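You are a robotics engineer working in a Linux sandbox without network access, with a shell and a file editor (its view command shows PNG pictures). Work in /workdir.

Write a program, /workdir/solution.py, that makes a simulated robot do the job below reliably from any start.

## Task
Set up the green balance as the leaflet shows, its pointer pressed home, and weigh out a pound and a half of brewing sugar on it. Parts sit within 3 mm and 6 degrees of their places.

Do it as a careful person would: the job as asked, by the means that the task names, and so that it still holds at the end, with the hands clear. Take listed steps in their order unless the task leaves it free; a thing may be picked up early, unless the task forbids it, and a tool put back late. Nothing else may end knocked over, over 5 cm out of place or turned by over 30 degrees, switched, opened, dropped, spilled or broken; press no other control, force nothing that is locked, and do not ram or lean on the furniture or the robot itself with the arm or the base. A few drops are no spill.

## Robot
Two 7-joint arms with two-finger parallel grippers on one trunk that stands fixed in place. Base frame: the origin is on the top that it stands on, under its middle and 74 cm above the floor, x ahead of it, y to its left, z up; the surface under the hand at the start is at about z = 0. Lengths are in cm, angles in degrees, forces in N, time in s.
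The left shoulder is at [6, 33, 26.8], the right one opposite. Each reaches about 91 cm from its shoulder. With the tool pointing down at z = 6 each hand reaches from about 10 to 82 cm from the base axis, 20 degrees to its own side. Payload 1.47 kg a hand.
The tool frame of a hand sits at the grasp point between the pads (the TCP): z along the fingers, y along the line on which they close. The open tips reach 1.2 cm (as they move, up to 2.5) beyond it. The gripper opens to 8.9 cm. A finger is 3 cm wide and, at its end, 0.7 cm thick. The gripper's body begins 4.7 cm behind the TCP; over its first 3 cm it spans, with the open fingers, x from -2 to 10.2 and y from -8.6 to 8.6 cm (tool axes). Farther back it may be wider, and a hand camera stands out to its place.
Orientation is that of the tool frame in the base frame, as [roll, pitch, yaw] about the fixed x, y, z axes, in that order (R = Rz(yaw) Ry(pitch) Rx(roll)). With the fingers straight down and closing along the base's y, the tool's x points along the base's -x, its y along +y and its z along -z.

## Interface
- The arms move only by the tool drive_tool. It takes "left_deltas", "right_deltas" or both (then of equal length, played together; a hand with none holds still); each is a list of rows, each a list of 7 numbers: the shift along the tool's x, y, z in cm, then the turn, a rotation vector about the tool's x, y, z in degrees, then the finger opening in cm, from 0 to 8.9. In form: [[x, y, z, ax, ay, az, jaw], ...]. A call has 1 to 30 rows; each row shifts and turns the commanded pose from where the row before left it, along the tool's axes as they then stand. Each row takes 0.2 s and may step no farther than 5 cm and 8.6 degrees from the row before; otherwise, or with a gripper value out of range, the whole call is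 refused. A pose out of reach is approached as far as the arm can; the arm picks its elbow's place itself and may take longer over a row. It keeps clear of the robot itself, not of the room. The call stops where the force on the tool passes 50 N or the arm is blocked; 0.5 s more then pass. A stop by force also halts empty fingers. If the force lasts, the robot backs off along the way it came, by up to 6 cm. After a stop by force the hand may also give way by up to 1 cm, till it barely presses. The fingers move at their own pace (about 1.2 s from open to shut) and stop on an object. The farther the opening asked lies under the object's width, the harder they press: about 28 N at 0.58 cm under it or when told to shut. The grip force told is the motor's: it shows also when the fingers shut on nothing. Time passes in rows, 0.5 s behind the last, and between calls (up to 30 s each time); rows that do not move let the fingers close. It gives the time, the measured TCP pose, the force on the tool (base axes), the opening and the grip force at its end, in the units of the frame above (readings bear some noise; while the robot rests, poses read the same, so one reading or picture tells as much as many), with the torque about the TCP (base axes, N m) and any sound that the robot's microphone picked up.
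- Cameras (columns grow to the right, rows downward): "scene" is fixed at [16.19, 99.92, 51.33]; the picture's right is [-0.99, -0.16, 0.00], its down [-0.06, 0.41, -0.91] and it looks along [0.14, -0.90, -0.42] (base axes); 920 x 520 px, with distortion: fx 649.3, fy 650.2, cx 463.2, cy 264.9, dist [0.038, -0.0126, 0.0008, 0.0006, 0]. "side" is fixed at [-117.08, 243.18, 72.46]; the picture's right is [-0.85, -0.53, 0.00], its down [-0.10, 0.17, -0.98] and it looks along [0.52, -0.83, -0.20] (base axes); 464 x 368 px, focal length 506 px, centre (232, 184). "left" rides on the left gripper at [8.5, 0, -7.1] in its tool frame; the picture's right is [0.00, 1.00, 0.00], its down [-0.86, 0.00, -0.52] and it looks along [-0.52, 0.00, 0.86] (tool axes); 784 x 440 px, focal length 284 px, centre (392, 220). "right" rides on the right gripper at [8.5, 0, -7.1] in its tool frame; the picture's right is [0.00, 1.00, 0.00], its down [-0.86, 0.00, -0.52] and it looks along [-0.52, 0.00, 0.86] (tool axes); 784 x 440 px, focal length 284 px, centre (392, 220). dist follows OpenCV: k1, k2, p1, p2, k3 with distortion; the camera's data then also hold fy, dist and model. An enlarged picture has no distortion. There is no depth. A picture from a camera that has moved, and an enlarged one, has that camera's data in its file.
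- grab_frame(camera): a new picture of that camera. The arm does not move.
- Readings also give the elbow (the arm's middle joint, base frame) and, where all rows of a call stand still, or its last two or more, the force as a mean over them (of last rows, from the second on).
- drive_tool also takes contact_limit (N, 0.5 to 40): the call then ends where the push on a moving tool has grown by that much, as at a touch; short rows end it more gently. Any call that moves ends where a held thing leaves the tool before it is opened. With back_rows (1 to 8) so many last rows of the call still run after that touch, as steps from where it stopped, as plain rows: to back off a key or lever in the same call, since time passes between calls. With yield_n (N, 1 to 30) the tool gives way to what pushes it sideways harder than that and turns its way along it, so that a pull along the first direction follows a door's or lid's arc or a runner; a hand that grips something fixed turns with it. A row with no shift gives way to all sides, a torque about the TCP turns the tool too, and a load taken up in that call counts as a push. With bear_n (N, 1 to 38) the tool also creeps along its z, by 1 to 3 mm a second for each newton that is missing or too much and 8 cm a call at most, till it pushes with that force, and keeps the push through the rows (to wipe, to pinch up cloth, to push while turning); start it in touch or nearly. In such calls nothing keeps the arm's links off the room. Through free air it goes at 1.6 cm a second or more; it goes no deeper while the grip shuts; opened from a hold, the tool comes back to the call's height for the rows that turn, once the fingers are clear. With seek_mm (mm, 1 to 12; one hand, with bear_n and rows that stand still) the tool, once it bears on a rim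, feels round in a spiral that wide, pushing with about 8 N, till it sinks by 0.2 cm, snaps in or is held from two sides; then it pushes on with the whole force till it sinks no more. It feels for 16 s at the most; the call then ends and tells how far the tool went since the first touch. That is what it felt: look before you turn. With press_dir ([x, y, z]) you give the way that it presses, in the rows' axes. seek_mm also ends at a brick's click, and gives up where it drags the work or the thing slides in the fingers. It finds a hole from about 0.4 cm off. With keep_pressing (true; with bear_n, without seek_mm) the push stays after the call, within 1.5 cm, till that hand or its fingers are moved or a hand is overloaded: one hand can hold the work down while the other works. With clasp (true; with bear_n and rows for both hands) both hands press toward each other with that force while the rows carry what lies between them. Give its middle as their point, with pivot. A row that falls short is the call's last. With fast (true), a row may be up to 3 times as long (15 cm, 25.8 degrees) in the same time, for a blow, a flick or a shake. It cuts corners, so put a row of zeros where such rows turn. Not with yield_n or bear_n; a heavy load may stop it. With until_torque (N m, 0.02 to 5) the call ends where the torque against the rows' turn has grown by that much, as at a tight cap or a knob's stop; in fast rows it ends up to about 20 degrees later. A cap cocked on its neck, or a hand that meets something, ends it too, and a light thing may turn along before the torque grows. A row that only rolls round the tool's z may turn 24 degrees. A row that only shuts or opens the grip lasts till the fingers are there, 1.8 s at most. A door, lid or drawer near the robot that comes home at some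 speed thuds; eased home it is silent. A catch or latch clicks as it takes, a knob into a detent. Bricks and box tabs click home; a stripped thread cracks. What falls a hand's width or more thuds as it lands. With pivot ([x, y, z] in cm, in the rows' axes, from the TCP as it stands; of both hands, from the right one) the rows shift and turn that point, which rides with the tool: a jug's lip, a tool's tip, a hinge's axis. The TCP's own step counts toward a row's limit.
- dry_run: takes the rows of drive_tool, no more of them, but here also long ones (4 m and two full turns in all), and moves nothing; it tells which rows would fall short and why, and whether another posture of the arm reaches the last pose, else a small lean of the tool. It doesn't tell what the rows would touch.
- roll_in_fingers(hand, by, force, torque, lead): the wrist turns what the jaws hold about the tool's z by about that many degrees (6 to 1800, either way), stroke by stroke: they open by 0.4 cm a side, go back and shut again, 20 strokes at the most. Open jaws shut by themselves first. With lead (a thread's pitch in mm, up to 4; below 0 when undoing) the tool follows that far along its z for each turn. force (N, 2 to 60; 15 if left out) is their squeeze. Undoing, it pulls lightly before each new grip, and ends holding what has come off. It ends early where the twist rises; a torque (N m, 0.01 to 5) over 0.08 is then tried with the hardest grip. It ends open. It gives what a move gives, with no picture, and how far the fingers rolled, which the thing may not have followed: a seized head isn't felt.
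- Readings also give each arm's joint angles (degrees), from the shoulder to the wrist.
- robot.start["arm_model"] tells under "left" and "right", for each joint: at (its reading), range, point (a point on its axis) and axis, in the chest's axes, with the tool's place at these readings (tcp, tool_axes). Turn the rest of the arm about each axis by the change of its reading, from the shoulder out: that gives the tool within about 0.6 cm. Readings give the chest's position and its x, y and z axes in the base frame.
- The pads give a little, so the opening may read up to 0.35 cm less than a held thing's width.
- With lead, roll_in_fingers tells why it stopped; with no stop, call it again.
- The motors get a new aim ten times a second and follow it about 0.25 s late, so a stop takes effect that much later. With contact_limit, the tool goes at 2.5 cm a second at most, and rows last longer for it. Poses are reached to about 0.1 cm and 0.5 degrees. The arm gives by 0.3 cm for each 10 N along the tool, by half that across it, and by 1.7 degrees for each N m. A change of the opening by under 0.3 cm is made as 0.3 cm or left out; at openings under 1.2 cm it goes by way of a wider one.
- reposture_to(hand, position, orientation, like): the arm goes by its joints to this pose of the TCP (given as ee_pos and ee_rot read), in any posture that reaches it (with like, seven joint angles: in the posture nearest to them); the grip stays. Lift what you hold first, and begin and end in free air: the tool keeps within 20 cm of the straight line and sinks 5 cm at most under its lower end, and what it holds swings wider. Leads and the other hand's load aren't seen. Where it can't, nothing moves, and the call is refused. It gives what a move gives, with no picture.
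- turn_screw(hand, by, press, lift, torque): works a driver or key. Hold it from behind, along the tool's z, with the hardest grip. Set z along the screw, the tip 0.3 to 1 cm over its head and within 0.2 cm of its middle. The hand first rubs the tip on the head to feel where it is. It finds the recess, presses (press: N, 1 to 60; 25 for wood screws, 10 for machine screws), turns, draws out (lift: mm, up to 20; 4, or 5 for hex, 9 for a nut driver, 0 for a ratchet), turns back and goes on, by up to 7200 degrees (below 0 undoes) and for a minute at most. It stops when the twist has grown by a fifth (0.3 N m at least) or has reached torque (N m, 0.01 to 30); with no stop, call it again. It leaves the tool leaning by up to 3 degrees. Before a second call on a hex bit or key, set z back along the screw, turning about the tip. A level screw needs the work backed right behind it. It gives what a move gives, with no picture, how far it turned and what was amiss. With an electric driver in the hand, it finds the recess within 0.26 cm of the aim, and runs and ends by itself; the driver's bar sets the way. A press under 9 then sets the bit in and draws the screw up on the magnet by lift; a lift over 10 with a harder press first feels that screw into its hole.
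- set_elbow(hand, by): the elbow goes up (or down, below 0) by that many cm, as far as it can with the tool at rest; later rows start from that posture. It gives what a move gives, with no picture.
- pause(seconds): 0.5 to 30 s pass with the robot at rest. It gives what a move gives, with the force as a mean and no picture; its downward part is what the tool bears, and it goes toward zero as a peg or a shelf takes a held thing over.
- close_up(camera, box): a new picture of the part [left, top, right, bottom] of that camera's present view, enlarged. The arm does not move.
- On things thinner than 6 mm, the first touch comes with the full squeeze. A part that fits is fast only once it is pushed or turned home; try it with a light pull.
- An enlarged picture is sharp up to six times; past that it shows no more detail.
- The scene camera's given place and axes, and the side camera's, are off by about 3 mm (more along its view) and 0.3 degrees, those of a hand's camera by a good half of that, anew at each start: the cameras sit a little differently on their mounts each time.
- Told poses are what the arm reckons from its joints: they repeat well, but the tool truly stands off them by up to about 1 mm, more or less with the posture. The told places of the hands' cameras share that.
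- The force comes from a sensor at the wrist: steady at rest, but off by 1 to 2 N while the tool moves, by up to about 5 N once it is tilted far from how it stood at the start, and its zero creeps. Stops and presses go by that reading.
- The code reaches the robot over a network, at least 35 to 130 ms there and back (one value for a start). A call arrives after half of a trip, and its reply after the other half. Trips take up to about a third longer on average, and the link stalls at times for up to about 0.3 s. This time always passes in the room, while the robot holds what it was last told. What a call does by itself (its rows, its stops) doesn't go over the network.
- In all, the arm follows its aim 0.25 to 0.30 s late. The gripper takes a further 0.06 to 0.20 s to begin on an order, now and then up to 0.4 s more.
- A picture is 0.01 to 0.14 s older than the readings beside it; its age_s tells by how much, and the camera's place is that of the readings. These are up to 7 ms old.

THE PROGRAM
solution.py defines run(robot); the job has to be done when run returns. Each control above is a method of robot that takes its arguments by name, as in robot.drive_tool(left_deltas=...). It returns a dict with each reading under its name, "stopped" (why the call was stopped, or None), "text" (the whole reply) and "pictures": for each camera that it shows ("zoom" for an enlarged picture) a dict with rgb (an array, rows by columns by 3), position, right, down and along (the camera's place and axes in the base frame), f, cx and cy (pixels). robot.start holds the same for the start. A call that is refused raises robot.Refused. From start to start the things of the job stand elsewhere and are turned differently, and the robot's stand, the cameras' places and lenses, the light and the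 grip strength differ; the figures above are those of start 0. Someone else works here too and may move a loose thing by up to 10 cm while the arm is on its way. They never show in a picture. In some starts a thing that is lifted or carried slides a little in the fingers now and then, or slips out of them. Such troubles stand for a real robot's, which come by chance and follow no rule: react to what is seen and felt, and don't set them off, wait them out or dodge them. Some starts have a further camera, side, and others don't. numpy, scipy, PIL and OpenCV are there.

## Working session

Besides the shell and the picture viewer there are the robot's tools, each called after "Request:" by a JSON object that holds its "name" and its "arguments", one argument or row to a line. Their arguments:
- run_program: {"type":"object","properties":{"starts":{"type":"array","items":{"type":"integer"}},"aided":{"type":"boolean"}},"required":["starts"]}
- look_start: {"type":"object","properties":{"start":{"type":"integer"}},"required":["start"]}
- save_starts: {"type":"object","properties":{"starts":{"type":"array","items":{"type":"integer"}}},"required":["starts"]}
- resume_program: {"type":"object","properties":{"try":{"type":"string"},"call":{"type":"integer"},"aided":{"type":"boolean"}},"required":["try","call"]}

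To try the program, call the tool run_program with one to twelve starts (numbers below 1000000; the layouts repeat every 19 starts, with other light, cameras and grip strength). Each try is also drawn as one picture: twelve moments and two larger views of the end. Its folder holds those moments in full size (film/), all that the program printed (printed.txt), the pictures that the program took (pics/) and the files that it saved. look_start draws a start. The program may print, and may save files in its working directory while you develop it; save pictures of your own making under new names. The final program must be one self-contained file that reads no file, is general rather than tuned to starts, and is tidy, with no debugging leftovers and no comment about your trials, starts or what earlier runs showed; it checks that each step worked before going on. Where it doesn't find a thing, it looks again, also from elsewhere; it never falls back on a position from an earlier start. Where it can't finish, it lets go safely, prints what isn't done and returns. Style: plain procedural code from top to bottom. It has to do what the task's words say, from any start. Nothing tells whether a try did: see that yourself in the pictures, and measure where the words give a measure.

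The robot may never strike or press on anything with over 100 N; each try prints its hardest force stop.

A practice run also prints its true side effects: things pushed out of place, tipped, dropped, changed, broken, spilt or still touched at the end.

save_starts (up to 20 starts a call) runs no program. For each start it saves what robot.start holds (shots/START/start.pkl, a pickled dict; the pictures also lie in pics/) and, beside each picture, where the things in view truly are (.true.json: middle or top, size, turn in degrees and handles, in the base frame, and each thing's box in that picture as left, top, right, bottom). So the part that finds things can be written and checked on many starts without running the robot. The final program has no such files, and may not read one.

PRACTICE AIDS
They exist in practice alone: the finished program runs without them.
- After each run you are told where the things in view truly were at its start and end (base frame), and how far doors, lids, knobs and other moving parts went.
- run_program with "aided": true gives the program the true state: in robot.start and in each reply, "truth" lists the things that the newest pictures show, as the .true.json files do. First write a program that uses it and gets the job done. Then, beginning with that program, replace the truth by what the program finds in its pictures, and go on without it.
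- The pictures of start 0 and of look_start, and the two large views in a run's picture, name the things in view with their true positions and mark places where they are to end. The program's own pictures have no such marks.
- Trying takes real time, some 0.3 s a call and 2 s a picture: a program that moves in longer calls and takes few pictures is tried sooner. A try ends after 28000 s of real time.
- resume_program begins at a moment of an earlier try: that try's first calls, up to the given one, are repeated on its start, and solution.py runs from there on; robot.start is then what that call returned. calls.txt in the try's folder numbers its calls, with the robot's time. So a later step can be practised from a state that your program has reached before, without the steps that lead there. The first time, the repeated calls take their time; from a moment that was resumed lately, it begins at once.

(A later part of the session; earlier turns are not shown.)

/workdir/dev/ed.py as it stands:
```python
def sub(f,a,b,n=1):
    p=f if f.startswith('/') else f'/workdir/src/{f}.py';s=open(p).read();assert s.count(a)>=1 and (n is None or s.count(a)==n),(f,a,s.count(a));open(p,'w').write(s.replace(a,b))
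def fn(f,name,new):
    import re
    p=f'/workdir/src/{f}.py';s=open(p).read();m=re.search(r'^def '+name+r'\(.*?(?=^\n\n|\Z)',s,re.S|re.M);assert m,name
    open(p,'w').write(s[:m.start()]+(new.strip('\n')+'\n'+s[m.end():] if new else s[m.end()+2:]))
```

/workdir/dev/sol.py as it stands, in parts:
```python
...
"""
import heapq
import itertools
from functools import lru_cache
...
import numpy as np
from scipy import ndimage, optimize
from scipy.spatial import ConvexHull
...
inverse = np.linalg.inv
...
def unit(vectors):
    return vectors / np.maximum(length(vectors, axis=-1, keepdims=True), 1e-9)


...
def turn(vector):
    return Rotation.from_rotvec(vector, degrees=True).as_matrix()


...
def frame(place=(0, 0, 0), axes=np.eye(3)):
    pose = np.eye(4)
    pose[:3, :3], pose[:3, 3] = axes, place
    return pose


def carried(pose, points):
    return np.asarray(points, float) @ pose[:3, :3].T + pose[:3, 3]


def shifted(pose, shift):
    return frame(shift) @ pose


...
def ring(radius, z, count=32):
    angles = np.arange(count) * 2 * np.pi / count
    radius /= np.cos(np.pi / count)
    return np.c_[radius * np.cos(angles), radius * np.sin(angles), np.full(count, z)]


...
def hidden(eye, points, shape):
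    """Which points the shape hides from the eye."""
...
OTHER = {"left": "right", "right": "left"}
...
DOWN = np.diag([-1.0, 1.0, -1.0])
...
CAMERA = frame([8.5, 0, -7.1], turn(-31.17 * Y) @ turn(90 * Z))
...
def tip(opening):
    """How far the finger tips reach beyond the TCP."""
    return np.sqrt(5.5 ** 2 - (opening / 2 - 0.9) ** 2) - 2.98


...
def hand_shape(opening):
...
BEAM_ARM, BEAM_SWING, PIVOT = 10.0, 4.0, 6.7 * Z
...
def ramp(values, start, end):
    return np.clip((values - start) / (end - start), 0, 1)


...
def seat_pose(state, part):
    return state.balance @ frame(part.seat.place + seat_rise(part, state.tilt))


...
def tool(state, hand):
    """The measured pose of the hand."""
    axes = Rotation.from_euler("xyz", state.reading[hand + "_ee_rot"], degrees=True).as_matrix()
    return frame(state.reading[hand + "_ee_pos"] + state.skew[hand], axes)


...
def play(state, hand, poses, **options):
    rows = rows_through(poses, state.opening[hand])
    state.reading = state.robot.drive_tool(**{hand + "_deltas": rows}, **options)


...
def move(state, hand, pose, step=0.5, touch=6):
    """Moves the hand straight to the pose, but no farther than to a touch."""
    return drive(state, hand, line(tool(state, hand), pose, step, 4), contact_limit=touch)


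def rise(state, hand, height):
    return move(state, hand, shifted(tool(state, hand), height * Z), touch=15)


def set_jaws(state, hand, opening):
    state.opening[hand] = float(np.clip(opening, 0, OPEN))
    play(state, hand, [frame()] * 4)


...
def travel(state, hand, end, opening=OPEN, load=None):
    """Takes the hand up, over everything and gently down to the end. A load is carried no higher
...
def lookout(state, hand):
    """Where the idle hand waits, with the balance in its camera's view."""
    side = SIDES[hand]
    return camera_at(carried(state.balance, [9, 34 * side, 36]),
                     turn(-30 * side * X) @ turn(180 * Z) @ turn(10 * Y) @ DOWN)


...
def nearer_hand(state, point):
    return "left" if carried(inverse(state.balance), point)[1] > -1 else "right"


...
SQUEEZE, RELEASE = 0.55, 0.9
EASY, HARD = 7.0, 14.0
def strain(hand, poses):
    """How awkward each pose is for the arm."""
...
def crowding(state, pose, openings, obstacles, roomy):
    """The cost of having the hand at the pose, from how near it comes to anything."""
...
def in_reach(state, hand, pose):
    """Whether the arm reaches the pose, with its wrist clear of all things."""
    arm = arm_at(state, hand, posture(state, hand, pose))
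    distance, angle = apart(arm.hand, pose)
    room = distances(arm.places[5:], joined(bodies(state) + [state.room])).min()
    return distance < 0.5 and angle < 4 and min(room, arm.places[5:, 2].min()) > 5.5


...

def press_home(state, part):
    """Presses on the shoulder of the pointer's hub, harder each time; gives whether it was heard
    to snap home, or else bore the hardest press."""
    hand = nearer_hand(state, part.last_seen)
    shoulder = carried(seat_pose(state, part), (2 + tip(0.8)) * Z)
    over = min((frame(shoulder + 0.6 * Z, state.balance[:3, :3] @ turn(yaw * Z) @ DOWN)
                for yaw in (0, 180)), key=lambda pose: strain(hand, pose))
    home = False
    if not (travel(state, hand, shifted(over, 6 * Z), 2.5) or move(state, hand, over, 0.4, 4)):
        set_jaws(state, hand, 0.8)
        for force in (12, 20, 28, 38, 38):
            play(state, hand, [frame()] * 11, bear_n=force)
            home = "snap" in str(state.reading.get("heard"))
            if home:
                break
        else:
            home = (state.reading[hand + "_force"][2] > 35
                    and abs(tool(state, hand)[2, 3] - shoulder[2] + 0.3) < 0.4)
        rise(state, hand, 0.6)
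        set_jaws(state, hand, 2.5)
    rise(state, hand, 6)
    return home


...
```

```bash
cd /workdir; cat src/g_plan.py; cat dev/build.py dev/dbg.py dev/ed.py dev/stats.py dev/t_hold.py dev/hh.py
```

```text
# ---------------------------------------------------------------------------------------------
# Choosing grasps
# ---------------------------------------------------------------------------------------------

SQUEEZE, RELEASE = 0.55, 0.9
EASY, HARD = 7.0, 14.0


def strain(hand, poses):
    """How awkward each pose is for the arm."""
    lean = np.degrees(np.arccos(np.clip(-poses[..., 2, 2], -1, 1)))
    out = wrist(hand, poses)
    return ((lean / 45) ** 2 + HARD * (lean > 75) + 0.5 * ramp(poses[..., 2, 0], 0, -0.5)
            + 4 * ramp(length(out[..., :2], axis=-1), 22, 12)
            + 4 * ramp(length(out, axis=-1), 56, 68)
            + 3 * ramp(np.abs(twist_of(hand, poses)), 145, 178))


def tightness(distance, least, roomy):
    return 3 * ramp(distance, roomy, least) ** 2 + HARD * (distance < least)


def grasps(sort, pose):
    """The ways to take the part as it lies, with the finger tips above its underside: a cost, the
    grip's width and the hand's pose."""
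    floor = carried(pose, sort.shape.points)[:, 2].min()
    for choice in sort.grips:
        point, closing = carried(pose, choice.point), pose[:3, :3] @ choice.closing
        aheads = turn(np.outer(range(0, 360, 10), closing)) @ pose[:3, 0 if choice.closing is Z else 2]
        for ahead, side in itertools.product(aheads[aheads[:, 2] < -0.3], (1, -1)):
            across = np.cross(side * closing, ahead)
            axes = np.column_stack([across, side * closing, ahead])
            sag = 1.35 * abs(across[2]) + (choice.width / 2 + 1) * abs(closing[2])
            for rank, (depth, offset) in enumerate(choice.bites):
                tips = point + depth * ahead + np.copysign(offset, across[2] + 1e-6) * across
                if tips[2] - sag > floor:
                    yield (choice.cost + 1.5 * rank / len(choice.bites), choice.width,
                           frame(tips - tip(choice.width) * ahead, axes))


def crowding(state, pose, openings, obstacles, roomy):
    """The cost of having the hand at the pose, from how near it comes to anything."""
    cost = 0.0
    for opening in openings:
        if cost < HARD:
            hand = placed(hand_shape(opening), pose)
            floor = tightness((hand.points[:, 2] - ground(state, hand.points)).min(), 0.04, 0.16)
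            cost = max(cost, floor + (floor < HARD and tightness(gap(hand, obstacles), 0.06, roomy)))
    return cost


def way_out(moving, pose, obstacles, least):
    """The cheapest first step for the moving shape from the pose to free air, with its cost."""
    sideways = [(far / 5, 0.7 * Z + far * spoke) for far in (2.5, 5) for spoke in spokes(45, 360)]
    best = (np.inf, None)
    for cost, step in [(0, 4 * Z), (0.2, -5 * pose[:3, 2]), *sideways]:
        worst = 0.0
        for shift in (step + 4 * Z, step, step / 2, step + 2 * Z, step + 7 * Z):
            if cost + worst < min(best[0], HARD):
                distance = gap(placed(moving, shifted(pose, shift)), obstacles)
                worst = max(worst, tightness(distance, least, least + 0.5))
        if cost + worst < best[0]:
            best = (cost + worst, step)
    return best


def loaded_hand(part, plan):
    return joined([hand_shape(plan.width), placed(part.kind.shape, plan.hold)])


def in_reach(state, hand, pose):
    """Whether the arm reaches the pose, with its wrist clear of all things."""
    arm = arm_at(state, hand, posture(state, hand, pose))
    distance, angle = apart(arm.hand, pose)
    room = distances(arm.places[5:], joined(bodies(state) + [state.room])).min()
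    return distance < 0.5 and angle < 4 and min(room, arm.places[5:, 2].min()) > 5.5


def clear_of_robot(state, hand, pick, place):
    """Whether the arm gets to the pick and on to the place without meeting the robot."""
    stand_aside(state, OTHER[hand])
    poses, angles = [tool(state, hand)], state.reading[hand + "_joint angles"]
    for pose in (pick, place):
        before, angles = angles, posture(state, hand, pose)
        for between in np.linspace(before, angles, 7)[1:]:
            passing = arm_at(state, hand, between).hand
            poses.append(at_height(passing, max(passing[2, 3] + 6, 20)))
        poses += [pose, poses[-1]]
    try:
        reply = state.robot.dry_run(**{hand + "_deltas": rows_through(poses, OPEN)})
    except state.robot.Refused:
        return False
    return "would meet" not in reply["text"]


def pick_cost(state, part, plan, body, obstacles):
    """The cost of having the jaws round the part's body, and how far to open them for it."""
    best = (np.inf, OPEN)
    if gap(hand_shape(plan.width), [placed(part.kind.shape, plan.hold)]) < -0.15:
        return best
    for margin, cost in ((2.2, 0), (1, 0.5), (3.4, 1)):
        opening = min(OPEN, plan.width + margin)
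        if cost < best[0] and gap(placed(hand_shape(opening), plan.pick), [body]) > 0.12:
            cost += crowding(state, plan.pick, (plan.width, opening), obstacles, 0.7)
            best = min(best, (cost, opening))
    return best if best[0] < HARD and in_reach(state, plan.hand, plan.pick) else (np.inf, OPEN)


def place_cost(state, plan, place, obstacles):
    """The cost of letting go at the place and rising from it, and of hiding the part's foot from
    the other hand's camera there."""
    cost = crowding(state, place, (plan.width, plan.width + RELEASE), obstacles, 0.3)
    for height in (2, 5) if cost < HARD else ():
        cost = max(cost, crowding(state, shifted(place, height * Z), (plan.width + RELEASE,),
                                  obstacles, 0.3))
    if cost >= HARD or not in_reach(state, plan.hand, place):
        return np.inf
    if plan.goal[2, 3] > PIVOT[2]:
        eye = (inverse(place) @ lookout(state, OTHER[plan.hand]) @ CAMERA)[:3, 3]
        cost += 2 * hidden(eye, carried(plan.hold, ring(0.7, 0.5, 6)), hand_shape(plan.width)).mean()
    return cost


def plan_move(state, part, pose, goals, limit, ignored=()):
    """The cheapest way to take the part from the pose to one of the goals (each a cost and a
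    pose), or None if all cost more than the limit. There is a cost for each hand, grasp and goal;
    the dear checks are made one by one on whichever is still the cheapest."""
    body, middle = placed(part.kind.shape, pose), carried(pose, part.kind.middle)
    on_balance = body.points[:, 2].min() > 7 and pose[2, 2] > 0.95
    obstacles = {hand: bodies(state, part, *ignored) + fixtures(state, hand) for hand in SIDES}
    grip_costs, widths, picks = map(np.array, zip(*grasps(part.kind, pose)))
    for poor in state.poor_picks:
        grip_costs += 2 * (np.abs(picks - poor) < [0.45, 0.45, 0.45, 2]).all(axis=(1, 2))
    goal_costs, ends = map(np.array, zip(*goals))
    places = ends @ (inverse(pose) @ picks)[:, None]
    marks = (places * np.sqrt(np.arange(2, 18)).reshape(4, 4)).sum(axis=(2, 3)) + widths[:, None]
    costs = np.array([
        (grip_costs + strain(hand, picks))[:, None] + goal_costs + strain(hand, places)
        + np.abs(twist_of(hand, places) - twist_of(hand, picks)[:, None]) / 500
        + 1.5 * (hand != nearer_hand(state, middle))
        + max(0, -side * carried(inverse(state.balance), middle)[1]) / 10
        for hand, side in SIDES.items()])
    openings, ways, judged, misses = {}, {}, np.zeros(costs.shape, bool), 0
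    while costs.min() < limit and misses < 20:
        side, grasp, goal = np.unravel_index(costs.argmin(), costs.shape)
        hand, place = list(SIDES)[side], places[grasp, goal]
        plan = SimpleNamespace(hand=hand, width=widths[grasp], pick=picks[grasp], goal=ends[goal],
                               hold=inverse(picks[grasp]) @ pose, cost=costs[side, grasp, goal],
                               depth=0.6, slack=0.9, approach=np.zeros(3),
                               opening=openings.get((hand, grasp)))
        if plan.opening is None:
            cost, openings[hand, grasp] = pick_cost(state, part, plan, body, obstacles[hand])
            costs[side, grasp] += cost
        elif not judged[side, grasp, goal]:
            same = np.abs(marks - marks[grasp, goal]) < 1e-7
            costs[side, same] += place_cost(state, plan, place, obstacles[hand])
            judged[side, same] = True
        elif (hand, grasp) not in ways:
            cost_in, way_in = way_out(hand_shape(plan.opening), plan.pick, obstacles[hand] + [body], 0.05)
            cost_up, way_up = ((0, 4 * Z) if on_balance
                               else way_out(loaded_hand(part, plan), plan.pick, obstacles[hand], -0.2))
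            costs[side, grasp] += cost_in + cost_up
            ways[hand, grasp] = way_in, way_up
        elif clear_of_robot(state, hand, plan.pick, place):
            plan.way_in, plan.way_up = ways[hand, grasp]
            return plan
        else:
            misses += 1
            costs[side, (np.abs(picks - plan.pick)[:, None, :3, :3].max(axis=(2, 3)) < 0.15)
                  & (np.abs(places - place)[..., :3, :3].max(axis=(2, 3)) < 0.3)] = np.inf
    return None


def seat_goals(state, part):
    """The poses in which the part may be let go at its seat."""
    depth = part.seat.mouth - part.seat.place[2]
    return [(4 * (lift / depth) ** 2, seat_pose(state, part) @ frame(lift * Z, turn(angle * Z)))
            for angle in part.kind.turns for lift in part.seat.lifts]


def room_at(state, part, points):
    """How far the other things are from the points and from the air above them."""
    others = joined(bodies(state, part) + [state.room, ROBOT])
    return np.min([distances(points + z * Z, others) for z in (0.2, 1.5, 8)], axis=0)


def free_spots(state, part):
    """Places on the board or the table to set the part down: first those that are roomy, near
    and easy to reach, with neither the balance nor the leaflet on the way."""
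    points = carried(state.balance, corners(range(-8, 30, 2), range(-52, 45, 2), [0]))
    radius = part.kind.size.max() / 2
    edges = np.array([ground(state, points + (radius + 0.5) * spoke) for spoke in spokes(90, 360)])
    points = (points + edges[0, :, None] * Z)[(edges == edges[0]).all(axis=0)]
    room = room_at(state, part, points) - radius
    reach = np.min([length((points - joint)[:, :2], axis=1) for joint in SHOULDERS.values()], 0)
    between = placed(joined([FRAME, LEAFLET]), state.balance)
    scores = (np.minimum(room, 7) + np.minimum(reach, 36) / 4
              - length(points - part.last_seen, axis=1) / 12
              - 2 * hidden(part.last_seen, points + Z, between))
    spots = []
    for index in np.argsort(-scores):
        if room[index] > 1 and all(length(points[index] - spot) > 8 for spot in spots):
            spots.append(points[index])
    return spots[:3]


def resting_goals(sort, spot, up, yaws=ROUND):
    """Poses of the part at rest on the spot with its direction `up` upward."""
    middle = spot + abs(sort.size @ up) / 2 * Z
    return [(0, frame(middle, turn(yaw * Z) @ turn(swing(up, Z))) @ frame(-sort.middle)) for yaw in yaws]


def can_lift(state, part, limit, ignored=()):
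    return plan_move(state, part, part.pose, [(0, shifted(part.pose, 20 * Z))], limit, ignored)


def plan_relay(state, part):
    """A move to a pose on the bench from which the part is easier to take to its seat."""
    sort, spots = part.kind, free_spots(state, part) if can_lift(state, part, HARD) else []
    for spot in spots if among(Z, sort.rests) else ():
        plan = plan_move(state, part, part.pose, resting_goals(sort, spot, Z), EASY)
        if plan:
            return plan
    sides = [side * up for up in sort.rests if up is not Z for side in (1, -1)]
    for spot, heading in itertools.product(spots if sides else (), (180, 135, 225, 90, 270)):
        up = max(sides, key=lambda side: part.pose[2, :3] @ side)
        goals = resting_goals(sort, spot, up, [heading - bearing(turn(swing(up, Z)) @ Z)])
        plan = plan_move(state, part, part.pose, goals, HARD)
        if plan and plan_move(state, part, plan.goal, seat_goals(state, part), EASY):
            return plan
    return None


def plan_clearing(state, part):
    """Another part of the job that is in this one's way, and a move that sets it aside."""
    others = [other for other in state.things if other.seat and other.pose is not None
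              and not other.seated and other is not part]
    for other in sorted(others, key=lambda other: length(other.last_seen - part.last_seen))[:3]:
        if can_lift(state, part, HARD, [other]):
            for spot in free_spots(state, other):
                plan = plan_move(state, other, other.pose, resting_goals(other.kind, spot, Z), HARD)
                if plan:
                    return other, plan
    return part, None


def good_pushes(state, part):
    """Strokes along which the part can slide, those that gain it the most room first."""
    body, pushes = placed(part.kind.shape, part.pose), []
    foot = np.r_[part.last_seen[:2], body.points[:, 2].min() + 0.3]
    board = placed(BOARD, state.balance)
    obstacles = bodies(state, part) + [state.room, board]
    for spoke in spokes(30, 360):
        shifts = np.outer(range(2, 27, 2), state.balance[:3, :3] @ spoke)
        free = [gap(placed(body, frame(shift + 0.5 * Z)), obstacles) > -0.15 for shift in shifts]
        gains = (np.minimum(room_at(state, part, foot + shifts), 6)
                 + np.minimum(distances(foot + shifts, board), 2) * (foot[2] < BOARD_TOP)
                 - length(shifts, axis=1) / 10 + state.random.uniform())
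        if free[0]:
            best = gains[np.logical_and.accumulate(free)].argmax()
            pushes.append((gains[best], shifts[best] + 3 * unit(shifts[best])))
    return [shift for _, shift in sorted(pushes, key=lambda push: -push[0])[:7]]


def plan_nudge(state, part):
    """A stroke of the finger tips, from behind the part, that pushes it towards more room."""
    body = placed(part.kind.shape, part.pose)
    foot = np.r_[part.last_seen[:2], body.points[:, 2].min()]
    for push in good_pushes(state, part):
        grips = []
        for height in (0.3, 1.05):
            behind = foot + height * Z - np.outer(np.arange(-3, 12, 0.6), unit(push))
            touching = np.flatnonzero(distances(behind + 0.2 * Z, body) < 0.2)
            grips += [grip(point, spoke, 0.0, ((0, 0), (0, 1.35)), height + index / 2)
                      for last in touching[-1:] for spoke in spokes(15)
                      for index, point in enumerate(behind[last + 1:last + 5])]
        plan = grips and plan_move(state, thing_of(part.name, kind(body, grips)), frame(),
                                   [(0, frame(push))], HARD, [part])
        if plan:
            return plan
    return None


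import glob,sys
src=''.join(open(f).read() for f in sorted(glob.glob('/workdir/src/[a-y]_*.py'))).rstrip()+'\n'
open('/workdir/dev/sol.py','w').write(src)
if len(sys.argv)>1:
    open('/workdir/solution.py','w').write(src+''.join('\n\n'+open(f'/workdir/dev/{n}.py').read() for n in sys.argv[1:] if n!='final'))
# ---- development logging (not part of the final program)
import pickle as _pk, time as _time, traceback as _tb, os as _os
np.set_printoptions(precision=2, suppress=True, linewidth=200)
_G = SimpleNamespace(calls=[], f=None, state=None, truth=[], fits=[], arm={h: [] for h in SIDES}, t0=_time.time())
def _log(*a): print(f'[{len(_G.calls)}]', *a, file=_G.f, flush=True)
def _ps(k, P):
    if P is None: return 'None'
    return '%s tilt %.0f yaw %.0f' % (carried(P, k.middle), length(swing(P[:3, 2], Z)), bearing(P[:3, 2] if abs(P[2, 2]) < .7 else P[:3, 0]))
def _hs(P): return '%s lean %.0f@%.0f cam %.0f' % (P[:3, 3], length(swing(Z, -P[:3, 2])), bearing(-P[:3, 2]), bearing(P[:3, 0]))
_KEY = {'pan': 'brass pan', 'weight dish': 'dish'}
def _tr(th, P):
    key = 'brewing' if 'brewing' in th.name else 'granul' if 'granul' in th.name else _KEY.get(th.name, th.name)
    c = [t for t in _G.truth if key in t['name']]
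    if not c: return ''
    if P is None: return 'TRUE ' + str([(t['centre'], t['tilt']) for t in c])
    m = carried(P, th.kind.middle) + (0 if key != 'pointer' else 0); t = min(c, key=lambda t: length(t['centre'] - m))
    return 'err %s true tilt %s yaw %s' % (m - t['centre'], t['tilt'], t['yaw'])
class _Rec:
    def __init__(s, robot): s.r = robot; s.Refused = robot.Refused; s.start = robot.start
    def __getattr__(s, n):
        def call(**k):
            try: r = getattr(s.r, n)(**k)
            except s.r.Refused as e:
                _G.calls.append((n, k, None)); _log('REFUSED', n, k.get('hand'), np.array(k.get('position', 0)), str(e)[:200]); raise
            q = dict(r); q['pictures'] = {c: {**p, 'rgb': cv2.imencode('.png', p['rgb'], [cv2.IMWRITE_PNG_COMPRESSION, 1])[1]} for c, p in (r.get('pictures') or {}).items()} if not _os.environ.get('REPLAY') else {}
            _G.calls.append((n, k, q))
            if r.get('truth') and n != 'dry_run': _G.truth = r['truth']
            if 'left_elbow' in r:
                for h in SIDES: _G.arm[h].append(r[h + '_elbow'] + r[h + '_joint angles'])
            if n == 'reposture_to' and (r['stopped'] or r.get('heard')): _log('   RSTOP', k['hand'], r[k['hand'] + '_ee_pos'], r['stopped'], r.get('heard'))
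            if n == 'dry_run' and 'fall short' in r['text']: _log('   dry:', r['text'][:130].replace('\n', ' '))
            if n == 'drive_tool' and (r['stopped'] or r.get('heard') or 'bear_n' in k):
                h = 'left' if 'left_deltas' in k else 'right'
                _log('   STOP' if r['stopped'] else '   ', h, r[h + '_ee_pos'], 'F', r[h + '_force'], 'w', r[h + '_width'], (r['stopped'] or '').replace('stopped in ', '').replace('the force on the tool ', '').replace(' hand): ', ' ')[:48], r.get('heard') or '', k.get('bear_n', ''))
            return r
        return call
def _wrap(name, after):
    f = globals().get(name)
    if f is None: return
    def g(*a, **k):
        t = _time.process_time(); n = len(_G.fits); pre = after(None, None, *a) if getattr(after, 'pre', 0) else None
        r = f(*a, **k); _G.recent = _G.fits[n:]; _G.pre = pre
        after(r, _time.process_time() - t, *a); return r
    globals()[name] = g
def _sup(): return ' '.join('%.2f' % s for _, s, _ in _G.recent)
_wrap('fit', lambda r, t, *a: _G.fits.append((r[0], r[1], (a if _os.environ.get('REPLAY') and _G.keep(len(_G.calls)) else None))))
DBG = []
_wrap('refined', lambda r, t, *a: DBG.extend(r))
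_wrap('find_balance', lambda r, t, s: _log('balance', r, s.balance[:3, 3], _sup(), s.white))
_wrap('calibrate', lambda r, t, s, h: _log('cal', h, s.mount[h][:3, 3], turn_of(s.mount[h][:3, :3]), 'skew', s.skew[h], 'yaw %.2f' % bearing(s.balance[:3, 0]), _sup()))
_wrap('find_walls', lambda r, t, s, v: _log('walls', [(p @ s.balance).round(1) for p in s.room.planes[s.room.counts[0]:] if (p @ s.balance)[3] > 0]))
_wrap('search', lambda r, t, s, th, *a: (_log(' search', th.name[:12], _ps(th.kind, r.pose), 'sup', np.array([max([d.score for d in DBG if d.flat == f], default=0) for f in (True, False)]), _tr(th, r.pose) if len(a[0]) < 4 else '', '%.0fs' % t), DBG.clear()))
_wrap('has_moved', lambda r, t, s, th, v: r and _log(' MOVED?', th.name, _sup()))
_wrap('plan_move', lambda r, t, s, th, *a: _log(' plan', th.name[:12], '%.0fs' % t, r and '%s cost %.1f w %.1f open %.1f pick %s place %s goal %s in %s up %s' % (r.hand, r.cost, r.width, r.opening, _hs(r.pick), _hs(r.goal @ inverse(r.hold)), r.goal[:3, 3], r.way_in.round(0), r.way_up.round(0))))
_wrap('pick_up', lambda r, t, s, th, p: _log(' pick', r, _sup(), _G.recent and carried(_G.recent[0][0], th.kind.middle) - th.last_seen, 'w', s.reading[p.hand + '_width'], s.reading[p.hand + '_gripper_force']))
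def _mh(r, t, s, th, p):
    if t is None: return p.hold
    D = p.hold @ inverse(_G.pre); T = tool(s, p.hand)
    _log(' hold', _sup(), 'shift', carried(p.hold, th.kind.middle) - carried(_G.pre, th.kind.middle), turn_of(D[:3, :3]).round(1), _tr(th, T @ p.hold))
_mh.pre = 1; _wrap('measure_hold', _mh)
_wrap('lower', lambda r, t, s, p, place: _log(' lower short %.2f of %.2f' % (r, p.depth), 'F', s.reading[p.hand + '_force'], 'off', (tool(s, p.hand) - place)[:2, 3]))
_wrap('put_down', lambda r, t, *a: r or _log(' put_down FAILED'))
_wrap('seat_error', lambda r, t, s, th: _log(' seat_error', th.name[:10], '%.2f' % r, _sup(), th.last_seen - carried(seat_pose(s, th), th.kind.middle), _ps(th.kind, th.pose), _tr(th, th.pose)))
_wrap('check_seat', lambda r, t, s, th: _log('==', th.name, th.seated, 'tries', th.tries, 't=%.0f' % s.reading['time']))
_wrap('review', lambda r, t, s: _log('== REVIEW tilt', s.tilt, _sup()[:25], [x.seated for x in s.things[:9]], [t['centre'][2] for t in _G.truth if 'spike' in t['name']]))
_wrap('nudge', lambda r, t, s, p: _log('== NUDGE', p.goal[:3, 3]))
_wrap('press_home', lambda r, t, *a: _log('== press', r))
_wrap('drive', lambda r, t, s, h, *a: r == 'the hand fell short' and _log('   FELL SHORT', h, _hs(tool(s, h)), s.reading['text'][-150:].replace('\n', ' ')))
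_job = do_job
def do_job(state):
    _G.state = state; return _job(state)
_run = run
def run(robot):
    _G.f = _G.f or open('log.txt', 'w')
    try: _run(_Rec(robot))
    except Exception:
        _log(_tb.format_exc()); print('CRASH')
    finally:
        for h in SIDES: _log('arm', h, np.min(_G.arm[h], 0).round().astype(int), np.max(_G.arm[h], 0).round().astype(int))
        _log('real %.0f cpu %.0f repostures %d' % (_time.time() - _G.t0, _time.process_time(), sum(c[0] == 'reposture_to' for c in _G.calls)))
        if not _os.environ.get('REPLAY'):
            _pk.dump(({k: v for k, v in robot.start.items() if k != 'pictures'}, _G.calls), open('rec.pkl', 'wb'))
def sub(f,a,b,n=1):
    p=f if f.startswith('/') else f'/workdir/src/{f}.py';s=open(p).read();assert s.count(a)>=1 and (n is None or s.count(a)==n),(f,a,s.count(a));open(p,'w').write(s.replace(a,b))
def fn(f,name,new):
    import re
    p=f'/workdir/src/{f}.py';s=open(p).read();m=re.search(r'^def '+name+r'\(.*?(?=^\n\n|\Z)',s,re.S|re.M);assert m,name
    open(p,'w').write(s[:m.start()]+(new.strip('\n')+'\n'+s[m.end():] if new else s[m.end()+2:]))
import sys,re,glob
for pat in sys.argv[1:]:
  for f in sorted(glob.glob(f'/workdir/runs/{pat}*/log.txt')):
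    out=[];n=0;st=0;ev=''
    for l in open(f):
        if ' lower short' in l: n+=1
        if '   STOP' in l and 'left the tool' not in l: st+=1
        if 'left the tool' in l: ev+='D'
        if 'pick False' in l: ev+='p'
        if 'NUDGE' in l: ev+='N'
        if 'REFUSED' in l: ev+='r'
        if 'blocked' in l: ev+='B'
        if 'FELL' in l: ev+='f'
        if 'MOVED' in l: ev+='m'
        if 'CRASH' in l or 'Traceback' in l: ev+='CRASH'
        if 'seat_error' in l: se=re.search(r' (\d+\.\d\d|inf) ',l).group(1)
        m=re.search(r'== (.*) (True|False) tries (\d+)',l)
        if m: out.append(f"{m.group(1).split()[-1 if 'dish' in m.group(1) else 0][:4]}{'' if m.group(2)=='True' else '!'} t{m.group(3)} l{n} s{st} {se[1:] if se[0]=='0' else se}{' '+ev if ev else ''}");n=st=0;ev=''
    print(f.split('/')[-2][9:],' | '.join(out),ev)
from hs import *
def slides(S,th,V,e):
    spread=np.array([0.3, 0.05, 0.3, 1, 6, 1]);A=e['hand'][:3,:3];down=A@(A[2]*[-1,0,-1])
    return [best_fit(th.kind.shape,shifted(e['expected'],s*down),V,bodies(S),spread,A) for s in (0,.6,1.2,1.8)]
if __name__=='__main__':
 for run in sys.argv[1:]:
  for e in load('h'+run):
    S,th,V=unpack(e);t=tr(e,th,e['expected']);off=(S.balance[:3,3]-np.round(S.balance[:3,3]*2/5-[.2,0,0])*2.5-[.5,0,0])
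    shown=[visible(v,carried(e['expected'],th.kind.shape.points),bodies(S)).mean() for v in V]
    print(run[-2:],e['call'],th.name[:7],np.round(shown,1),' '.join('%.2f %s'%(s,(carried(P,th.kind.middle)-t['centre']-off).round(1) if t else '') for P,s in slides(S,th,V,e)))
# harvest measure_hold inputs: hh.py run until
from replay import *
import pickle
run,until=sys.argv[1],int(sys.argv[2])
src=open(f'/workdir/runs/{run}/solution.py').read();M={};exec(compile(src,'/tmp/rp.py','exec'),M);G=M['_G'];G.f=io.StringIO();G.keep=lambda n:False
out=[];mh=M['measure_hold'];bf=M['best_fit']
def pack(v): return {**{k:x for k,x in vars(v).items() if k!='maps'},'rgb':cv2.imencode('.png',np.clip(v.rgb*100,0,65535).astype(np.uint16))[1]}
def hold(s,part,plan):
    def b(shape,pose,views,bl,sp,axes):
        out.append(dict(run=run,call=len(G.calls),name=part.name,balance=s.balance,room=s.room,tilt=s.tilt,things=[(t.pose,t.seated) for t in s.things],views=[pack(v) for v in views],expected=pose,hand=M['tool'](s,plan.hand),truth=G.truth));return bf(shape,pose,views,bl,sp,axes)
    M['best_fit']=b;r=mh(s,part,plan);M['best_fit']=bf;return r
M['measure_hold']=hold;M['run'](Fake(run,until));pickle.dump(out,open(f'h_h{run}.pkl','wb'));print(run,len(out))
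```

```bash
cd /workdir; cat solution.py | head -60; ls runs | tail -18; for d in $(ls -d runs/018* runs/019* 2>/dev/null); do echo $d; cat $d/printed.txt | head -30; done
```

```text
def show(t, r):
    print(t, r['left_ee_pos'], r['left_ee_rot'], 'F', r['left_force'], 'w', r['left_width'], 'g', r['left_gripper_force'], r['stopped'], r.get('heard'),
          [(x['centre'], x['tilt']) for x in r.get('truth') or [] if 'pointer' in x['name']])
def run(robot):
    W = 0.0
    show('start', robot.start)
    show('jaw', robot.drive_tool(left_deltas=[[0, 0, 0, 0, 0, 0, W]] * 3))
    robot.close_up(camera='right', box=[300, 100, 480, 200])
    for f in (8, 14, 20, 28, 38):
        r = robot.drive_tool(left_deltas=[[0, 0, 0, 0, 0, 0, W]] * 10, bear_n=f)
        show(f, r)
        if r['left_width'] > 1.3 or r.get('heard'): break
    show('open', robot.drive_tool(left_deltas=[[0, 0, -0.1, 0, 0, 0, W]] * 2 + [[0, 0, 0, 0, 0, 0, 2.5]] * 3))
    show('up', robot.drive_tool(left_deltas=[[0, 0, -1, 0, 0, 0, 2.5]] * 6))
    robot.grab_frame(camera='right')
    robot.close_up(camera='left', box=[292, 200, 492, 312])
016_start86
016_start88
016_start89
016_start91
017_start102
017_start104
017_start106
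017_start107
017_start109
017_start110
017_start111
017_start112
017_start113
017_start95
017_start96
017_start99
018_start110
019_start110
runs/018_start110
start [30.45, 10.0, 12.4] [-180.0, 0.0, -180.0] F [0.3, 0.2, 0.5] w 2.52 g 0.1 None None [([30.5, 10.0, 10.2], 0)]
jaw [30.45, 10.0, 12.4] [-180.0, 0.0, 179.5] F [0.4, 0.2, 0.5] w 0.8 g 0.1 None None [([30.5, 10.0, 10.2], 0)]
4 [30.55, 9.94, 11.69] [-180.0, 0.0, 179.5] F [0.1, 0.4, 3.8] w 0.84 g 0.1 None None [([30.5, 10.0, 10.2], 0)]
8 [30.57, 9.9, 11.65] [-180.0, 0.1, 179.5] F [-0.4, 1.5, 7.4] w 0.88 g 0.8 None None [([30.5, 10.0, 10.2], 1)]
12 [30.65, 9.86, 11.63] [-180.0, 0.1, 179.6] F [-2.3, 2.6, 13.9] w 0.88 g 1.9 None None [([30.6, 9.9, 10.2], 2)]
16 [30.66, 9.88, 11.61] [-179.9, 0.4, 179.6] F [-2.6, 2.3, 15.7] w 0.92 g 2.0 None None [([30.6, 9.9, 10.2], 2)]
20 [30.69, 9.79, 11.59] [180.0, 0.4, 179.7] F [-2.3, 2.5, 19.6] w 0.92 g 17.5 None None [([30.7, 9.8, 10.2], 5)]
24 [30.71, 9.84, 11.5] [180.0, 0.4, 179.7] F [-4.2, 4.2, 24.5] w 0.88 g 17.3 None snap [([30.7, 9.8, 10.1], 5)]
runs/019_start110
start [30.45, 10.0, 12.4] [-180.0, 0.0, -180.0] F [0.3, 0.2, 0.5] w 2.52 g 0.1 None None [([30.5, 10.0, 10.2], 0)]
jaw [30.45, 10.0, 12.4] [-180.0, 0.0, 179.5] F [0.4, 0.2, 0.3] w 0.44 g 26.0 None None [([30.5, 10.0, 10.2], 1)]
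8 [30.57, 9.93, 12.39] [-179.9, 0.1, 179.5] F [-2.0, 0.7, 8.7] w 0.44 g 26.0 None None [([30.6, 10.0, 10.2], 1)]
14 [30.58, 9.83, 12.37] [-179.9, 0.2, 179.5] F [-2.6, 1.6, 14.5] w 0.44 g 25.6 None None [([30.6, 9.8, 10.2], 3)]
20 [30.68, 9.74, 12.33] [-180.0, 0.1, 179.5] F [-5.4, 3.2, 21.4] w 0.44 g 26.3 None None [([30.7, 9.8, 10.2], 6)]
28 [30.69, 9.77, 12.25] [-180.0, 0.4, 179.5] F [-6.4, 5.5, 28.1] w 0.44 g 25.8 None snap [([30.7, 9.8, 10.1], 6)]
open [30.49, 9.97, 11.15] [179.7, 0.0, -180.0] F [0.6, 0.1, 0.5] w 2.48 g 0.1 None None [([30.5, 10.0, 10.1], 0)]
up [30.47, 10.01, 17.14] [179.8, 0.1, -180.0] F [0.5, 0.1, 0.4] w 2.48 g 0.1 None None [([30.5, 10.0, 10.1], 0)]
```

```bash
cd /workdir; for s in 104 110 113 102; do echo "--- $s"; awk '/plan scale/,/== scale plate/' runs/017_start$s/log.txt | cut -c1-210 | head -16; done
```

```text
--- 104
[82]  plan scale plate 0s left cost 0.0 w 0.4 open 2.6 pick [40.41 17.21  6.22] lean 1@152 cam -90 place [28.2   9.7  13.68] lean 0@90 cam -90 goal [28.2  9.7  8.4] in [0. 0. 4.] up [0. 0. 4.]
[95]  pick True 0.85 [-0.04 -0.01  0.  ] w 0.4 25.8
[102]  hold 0.46 0.46 0.80 0.80 0.81 0.81 0.73 0.75 0.57 0.63 shift [-0.44 -0.03  0.28] [ 0.2  0.7 -0.1] err [-0.18  0.13 -0.2 ] true tilt 0 yaw -90.0
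[105]    STOP left [28.34, 9.48, 15.03] F [0.0, 0.6, 0.7] w 0.4 row 9 (left changed by as much as was asked; the  
[105]  lower short 1.08 of 1.20 F [0.0, 0.6, 0.7] off [-0.01 -0.07]
[109]    STOP left [28.53, 9.49, 15.02] F [0.3, 0.3, 0.6] w 0.4 row 8 (left changed by as much as was asked; the  
[109]  lower short 1.07 of 1.20 F [0.3, 0.3, 0.6] off [ 0.04 -0.06]
[113]    STOP left [28.48, 9.63, 15.0] F [0.2, 0.2, 0.3] w 0.4 row 9 (left changed by as much as was asked; the  
[113]  lower short 1.05 of 1.20 F [0.2, 0.2, 0.3] off [ 0.06 -0.04]
[117]    STOP left [28.24, 9.67, 15.0] F [0.3, 0.4, 0.6] w 0.4 row 9 (left changed by as much as was asked; the  
[117]  lower short 1.05 of 1.20 F [0.3, 0.4, 0.6] off [-0.04 -0.  ]
[121]    STOP left [28.23, 9.57, 15.01] F [-0.1, 0.2, 0.3] w 0.4 row 9 (left changed by as much as was asked; the  
[121]  lower short 1.06 of 1.20 F [-0.1, 0.2, 0.3] off [0.02 0.02]
[125]    STOP left [28.31, 9.4, 14.99] F [0.4, 0.4, 0.6] w 0.4 row 8 (left changed by as much as was asked; the  
[125]  lower short 1.04 of 1.20 F [0.4, 0.4, 0.6] off [ 0.03 -0.03]
[129]    STOP left [28.46, 9.46, 14.99] F [0.1, 0.3, 0.2] w 0.4 row 8 (left changed by as much as was asked; the  
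--- 110
[84]  plan scale plate 0s left cost 0.0 w 0.4 open 2.6 pick [45.71 17.49  6.24] lean 1@169 cam -90 place [33.48 10.   13.68] lean 0@62 cam -90 goal [33.48 10.    8.4 ] in [0. 0. 4.] up [0. 0. 4.]
[96]  pick True 0.80 [-0.02 -0.05 -0.  ] w 0.4 26.0
[101]  hold 0.49 0.48 0.83 0.83 0.83 0.83 0.77 0.77 0.49 0.54 shift [-0.37  0.01  0.15] [ 0.1 -0.5  0.2] err [ 0.18  0.25 -0.08] true tilt 1 yaw -90.0
[104]    STOP left [33.34, 9.66, 14.95] F [-0.1, 0.4, 0.5] w 0.4 row 8 (left changed by as much as was asked; the  
[104]  lower short 1.12 of 1.20 F [-0.1, 0.4, 0.5] off [0.05 0.01]
[108]    STOP left [33.45, 9.61, 14.96] F [0.1, 0.4, 0.2] w 0.4 row 9 (left changed by as much as was asked; the  
[108]  lower short 1.13 of 1.20 F [0.1, 0.4, 0.2] off [ 0.02 -0.04]
[112]    STOP left [33.36, 9.8, 14.86] F [0.1, 0.5, -0.4] w 0.4 row 8 (left changed by as much as was asked; the  
[112]  lower short 1.03 of 1.20 F [0.1, 0.5, -0.4] off [0.   0.03]
[116]    STOP left [33.27, 9.85, 14.77] F [-0.1, 0.8, -0.6] w 0.4 row 9 (left changed by as much as was asked; the  
[116]  lower short 0.94 of 1.20 F [-0.1, 0.8, -0.6] off [0.05 0.08]
[120]    STOP left [33.21, 9.63, 14.93] F [0.1, 0.3, 0.3] w 0.4 row 9 (left changed by as much as was asked; the  
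[120]  lower short 1.10 of 1.20 F [0.1, 0.3, 0.3] off [ 0.06 -0.02]
[124]    STOP left [33.31, 9.58, 14.93] F [0.3, 0.2, 0.3] w 0.4 row 9 (left changed by as much as was asked; the  
[124]  lower short 1.10 of 1.20 F [0.3, 0.2, 0.3] off [0.09 0.05]
[128]    STOP left [33.38, 9.54, 14.93] F [0.0, 0.3, 0.2] w 0.4 row 7 (left changed by as much as was asked; the  
--- 113
[85]  plan scale plate 0s left cost 0.0 w 0.4 open 2.6 pick [45.75 12.3   6.21] lean 0@108 cam -90 place [33.57  4.78 13.68] lean 0@88 cam -90 goal [33.57  4.78  8.4 ] in [0. 0. 4.] up [0. 0. 4.]
[97]  pick True 0.83 [-0.03 -0.05 -0.  ] w 0.41 25.5
[103]  hold 0.52 0.46 0.85 0.85 0.88 0.88 0.77 0.83 0.49 0.63 shift [-0.39  0.    0.16] [-0.2  0.  -0.2] err [ 0.28  0.12 -0.16] true tilt 0 yaw -90.0
[106]    STOP left [33.31, 4.62, 14.89] F [0.0, -0.5, 0.7] w 0.41 row 9 (left changed by as much as was asked; the  
[106]  lower short 1.05 of 1.20 F [0.0, -0.5, 0.7] off [ 0.02 -0.07]
[110]    STOP left [33.44, 4.65, 14.9] F [-0.1, -0.2, 0.7] w 0.41 row 8 (left changed by as much as was asked; the  
[110]  lower short 1.06 of 1.20 F [-0.1, -0.2, 0.7] off [ 0.01 -0.04]
[114]    STOP left [33.46, 4.72, 14.89] F [-0.1, -0.1, 0.6] w 0.41 row 9 (left changed by as much as was asked; the  
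[114]  lower short 1.05 of 1.20 F [-0.1, -0.1, 0.6] off [ 0.1  -0.09]
[118]    STOP left [33.28, 4.79, 14.88] F [0.0, -0.1, 0.7] w 0.41 row 9 (left changed by as much as was asked; the  
[118]  lower short 1.04 of 1.20 F [0.0, -0.1, 0.7] off [ 0.06 -0.02]
[122]    STOP left [33.15, 4.67, 14.89] F [0.0, 0.3, 0.8] w 0.41 row 8 (left changed by as much as was asked; the  
[122]  lower short 1.05 of 1.20 F [0.0, 0.3, 0.8] off [ 0.   -0.02]
[126]    STOP left [33.21, 4.57, 14.91] F [0.1, -0.3, 0.9] w 0.41 row 7 (left changed by as much as was asked; the  
[126]  lower short 1.07 of 1.20 F [0.1, -0.3, 0.9] off [-0.01 -0.  ]
[130]    STOP left [33.37, 4.61, 14.9] F [-0.1, 0.0, 0.7] w 0.41 row 8 (left changed by as much as was asked; the  
--- 102
[88]  plan scale plate 0s left cost 0.0 w 0.4 open 2.6 pick [45.26 12.29  6.31] lean 1@-101 cam 90 place [33.1   4.76 13.68] lean 0@-88 cam 90 goal [33.1   4.76  8.4 ] in [0. 0. 4.] up [0. 0. 4.]
[101]  pick True 0.81 [-0.01  0.03 -0.  ] w 0.41 24.8
[107]  hold 0.53 0.39 0.87 0.87 0.87 0.87 0.83 0.85 0.47 0.47 shift [-0.01  0.    0.03] [-0.1 -0.9 -0.2] err [-0.23 -0.23  0.07] true tilt 1 yaw -90.0
[110]    STOP left [33.36, 4.93, 13.8] F [-0.3, 0.3, 1.1] w 0.41 row 16 (left changed by as much as was asked; th  
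[110]  lower short 0.10 of 1.20 F [-0.3, 0.3, 1.1] off [ 0.   -0.02]
[124]  seat_error scale plat 0.21 0.57 0.51 0.57 0.92 0.92 [ 0.01 -0.05  0.01] [33.11  4.71 11.31] tilt 0 yaw 0 err [-0.19 -0.29  0.01] true tilt 0 yaw -90.0
[124] == scale plate True tries 1 t=194
```

```bash
cd /workdir; rm -rf src_bak1 src_bak2; cp -r src src_bak4; cd dev; cat > e_tmp.py <<'EOF'
from ed import *
fn('h_steps','press_home','''
def press_home(state, part):
    """Grips the pointer's needle just above its hub and presses it down, harder each time; gives
    whether it was heard to snap home, or else bore the hardest press."""
    hand = nearer_hand(state, part.last_seen)
    point = carried(seat_pose(state, part), (2.6 + tip(0.4)) * Z)
    over = min((frame(point, state.balance[:3, :3] @ turn(yaw * Z) @ DOWN) for yaw in (0, 180)),
               key=lambda pose: strain(hand, pose))
    home = False
    if not (travel(state, hand, shifted(over, 6 * Z), 2.5) or move(state, hand, over, 0.4, 4)):
        set_jaws(state, hand, 0)
        for force in (12, 20, 28, 38, 38):
            if not home and 0.2 < state.reading[hand + "_width"] < 0.9:
                play(state, hand, [frame()] * 11, bear_n=force)
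                home = "snap" in str(state.reading.get("heard"))
        home = home or (state.reading[hand + "_force"][2] > 35
                        and tool(state, hand)[2, 3] > point[2] - 1.2)
        play(state, hand, [frame()] * 8, bear_n=3)
        set_jaws(state, hand, 2.5)
    rise(state, hand, 6)
    return home
''')
fn('g_plan','place_cost','''
def place_cost(state, plan, place, obstacles):
    """The cost of letting go at the place and rising from it, and of a poor view of the part's
    foot there: hidden from the other hand's camera, or seen by both cameras from one side."""
    cost = crowding(state, place, (plan.width, plan.width + RELEASE), obstacles, 0.3)
    for height in (2, 5) if cost < HARD else ():
        cost = max(cost, crowding(state, shifted(place, height * Z), (plan.width + RELEASE,),
                                  obstacles, 0.3))
    if cost >= HARD or not in_reach(state, plan.hand, place):
        return np.inf
    if plan.goal[2, 3] > PIVOT[2]:
        eye = (inverse(place) @ lookout(state, OTHER[plan.hand]) @ CAMERA)[:3, 3]
        foot = carried(plan.hold, ring(0.7, 0.5, 6))
        cost += 2 * hidden(eye, foot, hand_shape(plan.width)).mean()
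        cost += 0.7 * ramp(unit(eye - foot[0]) @ unit(CAMERA[:3, 3] - foot[0]), 0.5, 0.9)
    return cost
''')
sub('a_geom','import heapq\n','')
sub('a_geom','from scipy import ndimage, optimize','from scipy import ndimage')
EOF
python e_tmp.py; python build.py; cat > lint.py <<'EOF'
import ast,re,collections
s=open('/workdir/dev/sol.py').read();t=ast.parse(s)
for i,l in enumerate(s.split('\n'),1):
    if len(l)>100: print(i,len(l),l)
loads=collections.Counter(n.id for n in ast.walk(t) if isinstance(n,ast.Name) and isinstance(n.ctx,ast.Load))
for n in t.body:
    names=[n.name] if isinstance(n,ast.FunctionDef) else [a.asname or a.name for a in n.names] if isinstance(n,(ast.Import,ast.ImportFrom)) else [m.id for x in getattr(n,'targets',[]) for m in ast.walk(x) if isinstance(m,ast.Name)]
    for x in names:
        if not loads[x]: print('unused',x)
    if isinstance(n,ast.FunctionDef):
        L={m.id for m in ast.walk(n) if isinstance(m,ast.Name) and isinstance(m.ctx,ast.Load)}
        S={m.id for m in ast.walk(n) if isinstance(m,ast.Name) and isinstance(m.ctx,ast.Store)}|{a.arg for a in n.args.args}
        for x in S-L-{'_'}: print('unused local',n.name,x)
        top={m.name for m in t.body if isinstance(m,ast.FunctionDef)}
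        for x in S&top: print('shadows',n.name,x)
EOF
python lint.py; grep -n "optimize\|heapq" sol.py; cat t_plan.py
```

```text
376 101             "orange": ramp(warm, 0.24, 0.36) * ramp(yellow - 0.7 * warm, -0.05, 0.05) * (1 - golden),
433 101     normals = unit(across) * np.sign((across * shape.faces[chosen].sum(axis=1)).sum(axis=1))[:, None]
499 102     return pose, found / max(expected, 0.75 * min(len(views), 3) * np.ptp(shape.points, axis=0).sum())
588 103     flat, backing = fit(sort.shape, laid_flat(state, sort, free), views, blockers, (1, 1, 0, 0, 0, 20))
636 101     inner, outer = (middles[:, None] + points @ axes.transpose(0, 2, 1) for points in (inner, outer))
680 101     options = [pose] + [pose @ turned(frame(), flip, thing.kind.middle) for flip in thing.kind.flips]
682 104     for (index, option), area, view in itertools.product(enumerate(options), thing.kind.patches, views):
696 102         return max(fits + [result for pose in poses for result in refined(state, thing, pose, views)],
865 101                 hand=hand, position=(pose[:3, 3] - state.skew[hand]).tolist(), like=path[0].tolist(),
1178 103         aheads = turn(np.outer(range(0, 360, 10), closing)) @ pose[:3, 0 if choice.closing is Z else 2]
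1197 101             cost = max(cost, floor + (floor < HARD and tightness(gap(hand, obstacles), 0.06, roomy)))
1310 106             cost_in, way_in = way_out(hand_shape(plan.opening), plan.pick, obstacles[hand] + [body], 0.05)
1312 103                                else way_out(loaded_hand(part, plan), plan.pick, obstacles[hand], -0.2))
1361 105     return [(0, frame(middle, turn(yaw * Z) @ turn(swing(up, Z))) @ frame(-sort.middle)) for yaw in yaws]
shadows seat_of play
shadows view_of picture
shadows fit line
unused local coloured_points row
unused run
from u import *
import pickle
def truth(st):
    T={}
    for f in glob.glob(f'/workdir/shots/{st}/pics/*.true.json'):
        for t in json.load(open(f))['things']: T[t['name'],tuple(np.round(t['centre']))]=t
    return list(T.values())
KEY={'pan':'brass pan','weight dish':'dish'}
class Kin:
    Refused=KeyError
    def __init__(s):
        s.start=pickle.load(open('/workdir/dev/start.pkl','rb'));s.r=dict(s.start,stopped=None);s.S=SimpleNamespace(robot=s,skew={h:np.zeros(3) for h in SIDES});s.trace=[];s.n=0
    def dry_run(s,**k): return {'text':''}
    def put(s,h,q,P):
        s.r[h+'_joint angles']=list(q);s.r[h+'_ee_pos']=list(P[:3,3]);s.r[h+'_ee_rot']=list(Rotation.from_matrix(P[:3,:3]).as_euler('xyz',True));s.trace.append((h,q,P))
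    def reposture_to(s,hand,like,**k):
        s.n+=1
        for q in np.linspace(s.r[hand+'_joint angles'],like,7)[1:]: s.put(hand,q,arm_at(s.S,hand,q).hand)
        return s.r
    def drive_tool(s,**k):
        s.n+=1;h='left' if 'left_deltas' in k else 'right';P=toolof(s.r,h)
        for row in k[h+'_deltas']:
            P=P@frame(row[:3],turn(row[3:6]));s.put(h,posture(s.S,h,P,np.array(s.r[h+'_joint angles'])),P)
        return s.r
def mkstate(st):
    T=truth(st);B=np.array([t for t in T if t['name']=='balance beam'][0]['centre'])*[1,1,0]
    S=SimpleNamespace(things=kit(),tilt=0,poor_picks=[],random=np.random.default_rng(0),balance=frame(B),robot=Kin(),skew={h:np.zeros(3) for h in SIDES},opening={h:OPEN for h in SIDES});S.reading=S.robot.r
    S.room=placed(joined([LEAFLET,box('',[41,60],[-90,90],[-5,90],30),box('',[-90,90],[-80,-62],[-5,90],30)]),S.balance)
    for th in S.things:
        key='brewing' if 'brewing' in th.name else 'granul' if 'granul' in th.name else KEY.get(th.name,th.name)
        c=[t for t in T if key in t['name']]
        if c:
            t=c[0];T.remove(t);k=th.kind
            if t['tilt']>60:
                R=turn(Z*(t['yaw']-90*(key=='pointer')))@turn(Y*90);P=frame(t['centre']-R@k.middle,R)
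            else: P=truepose(t,k)
            note(th,P if 'plate' in th.name else laid_flat(S,k,P))
    return S
hs=lambda P:'lean %.0f@%.0f cam %.0f'%(length(swing(Z,-P[:3,2])),bearing(-P[:3,2]),bearing(P[:3,0]))
if __name__=='__main__':
  for st in map(int,sys.argv[1:]):
    S=mkstate(st);print('==',st)
    for th in S.things:
        if not th.seat: continue
        take_handiest(S,th)
        if th.pose is not None:
            t=time.time();p=plan_move(S,th,th.pose,seat_goals(S,th),HARD)
            d=lambda p:p and '%s %.1f w%.1f o%.1f pick %s place %s z%.2f in %s up %s'%(p.hand[0],p.cost,p.width,p.opening,hs(p.pick),hs(p.goal@inverse(p.hold)),p.goal[2,3],p.way_in.round(0),p.way_up.round(0))
            if not p or p.cost>1.5 or time.time()-t>5: print(th.name[:10],'%.0fs'%(time.time()-t),d(p))
            if not p or p.cost>EASY:
                t=time.time();q=plan_relay(S,th);print('   relay %.0fs'%(time.time()-t),d(q),q and q.goal[:3,3])
                if not q and not p: t=time.time();q=plan_nudge(S,th);print('   nudge %.0fs'%(time.time()-t),d(q),q and q.goal[:3,3]);o,q=plan_clearing(S,th);print('   clear',o.name,d(q))
        th.seated=True;note(th,seat_pose(S,th));tip_beam(S,tilt_with(S))
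```

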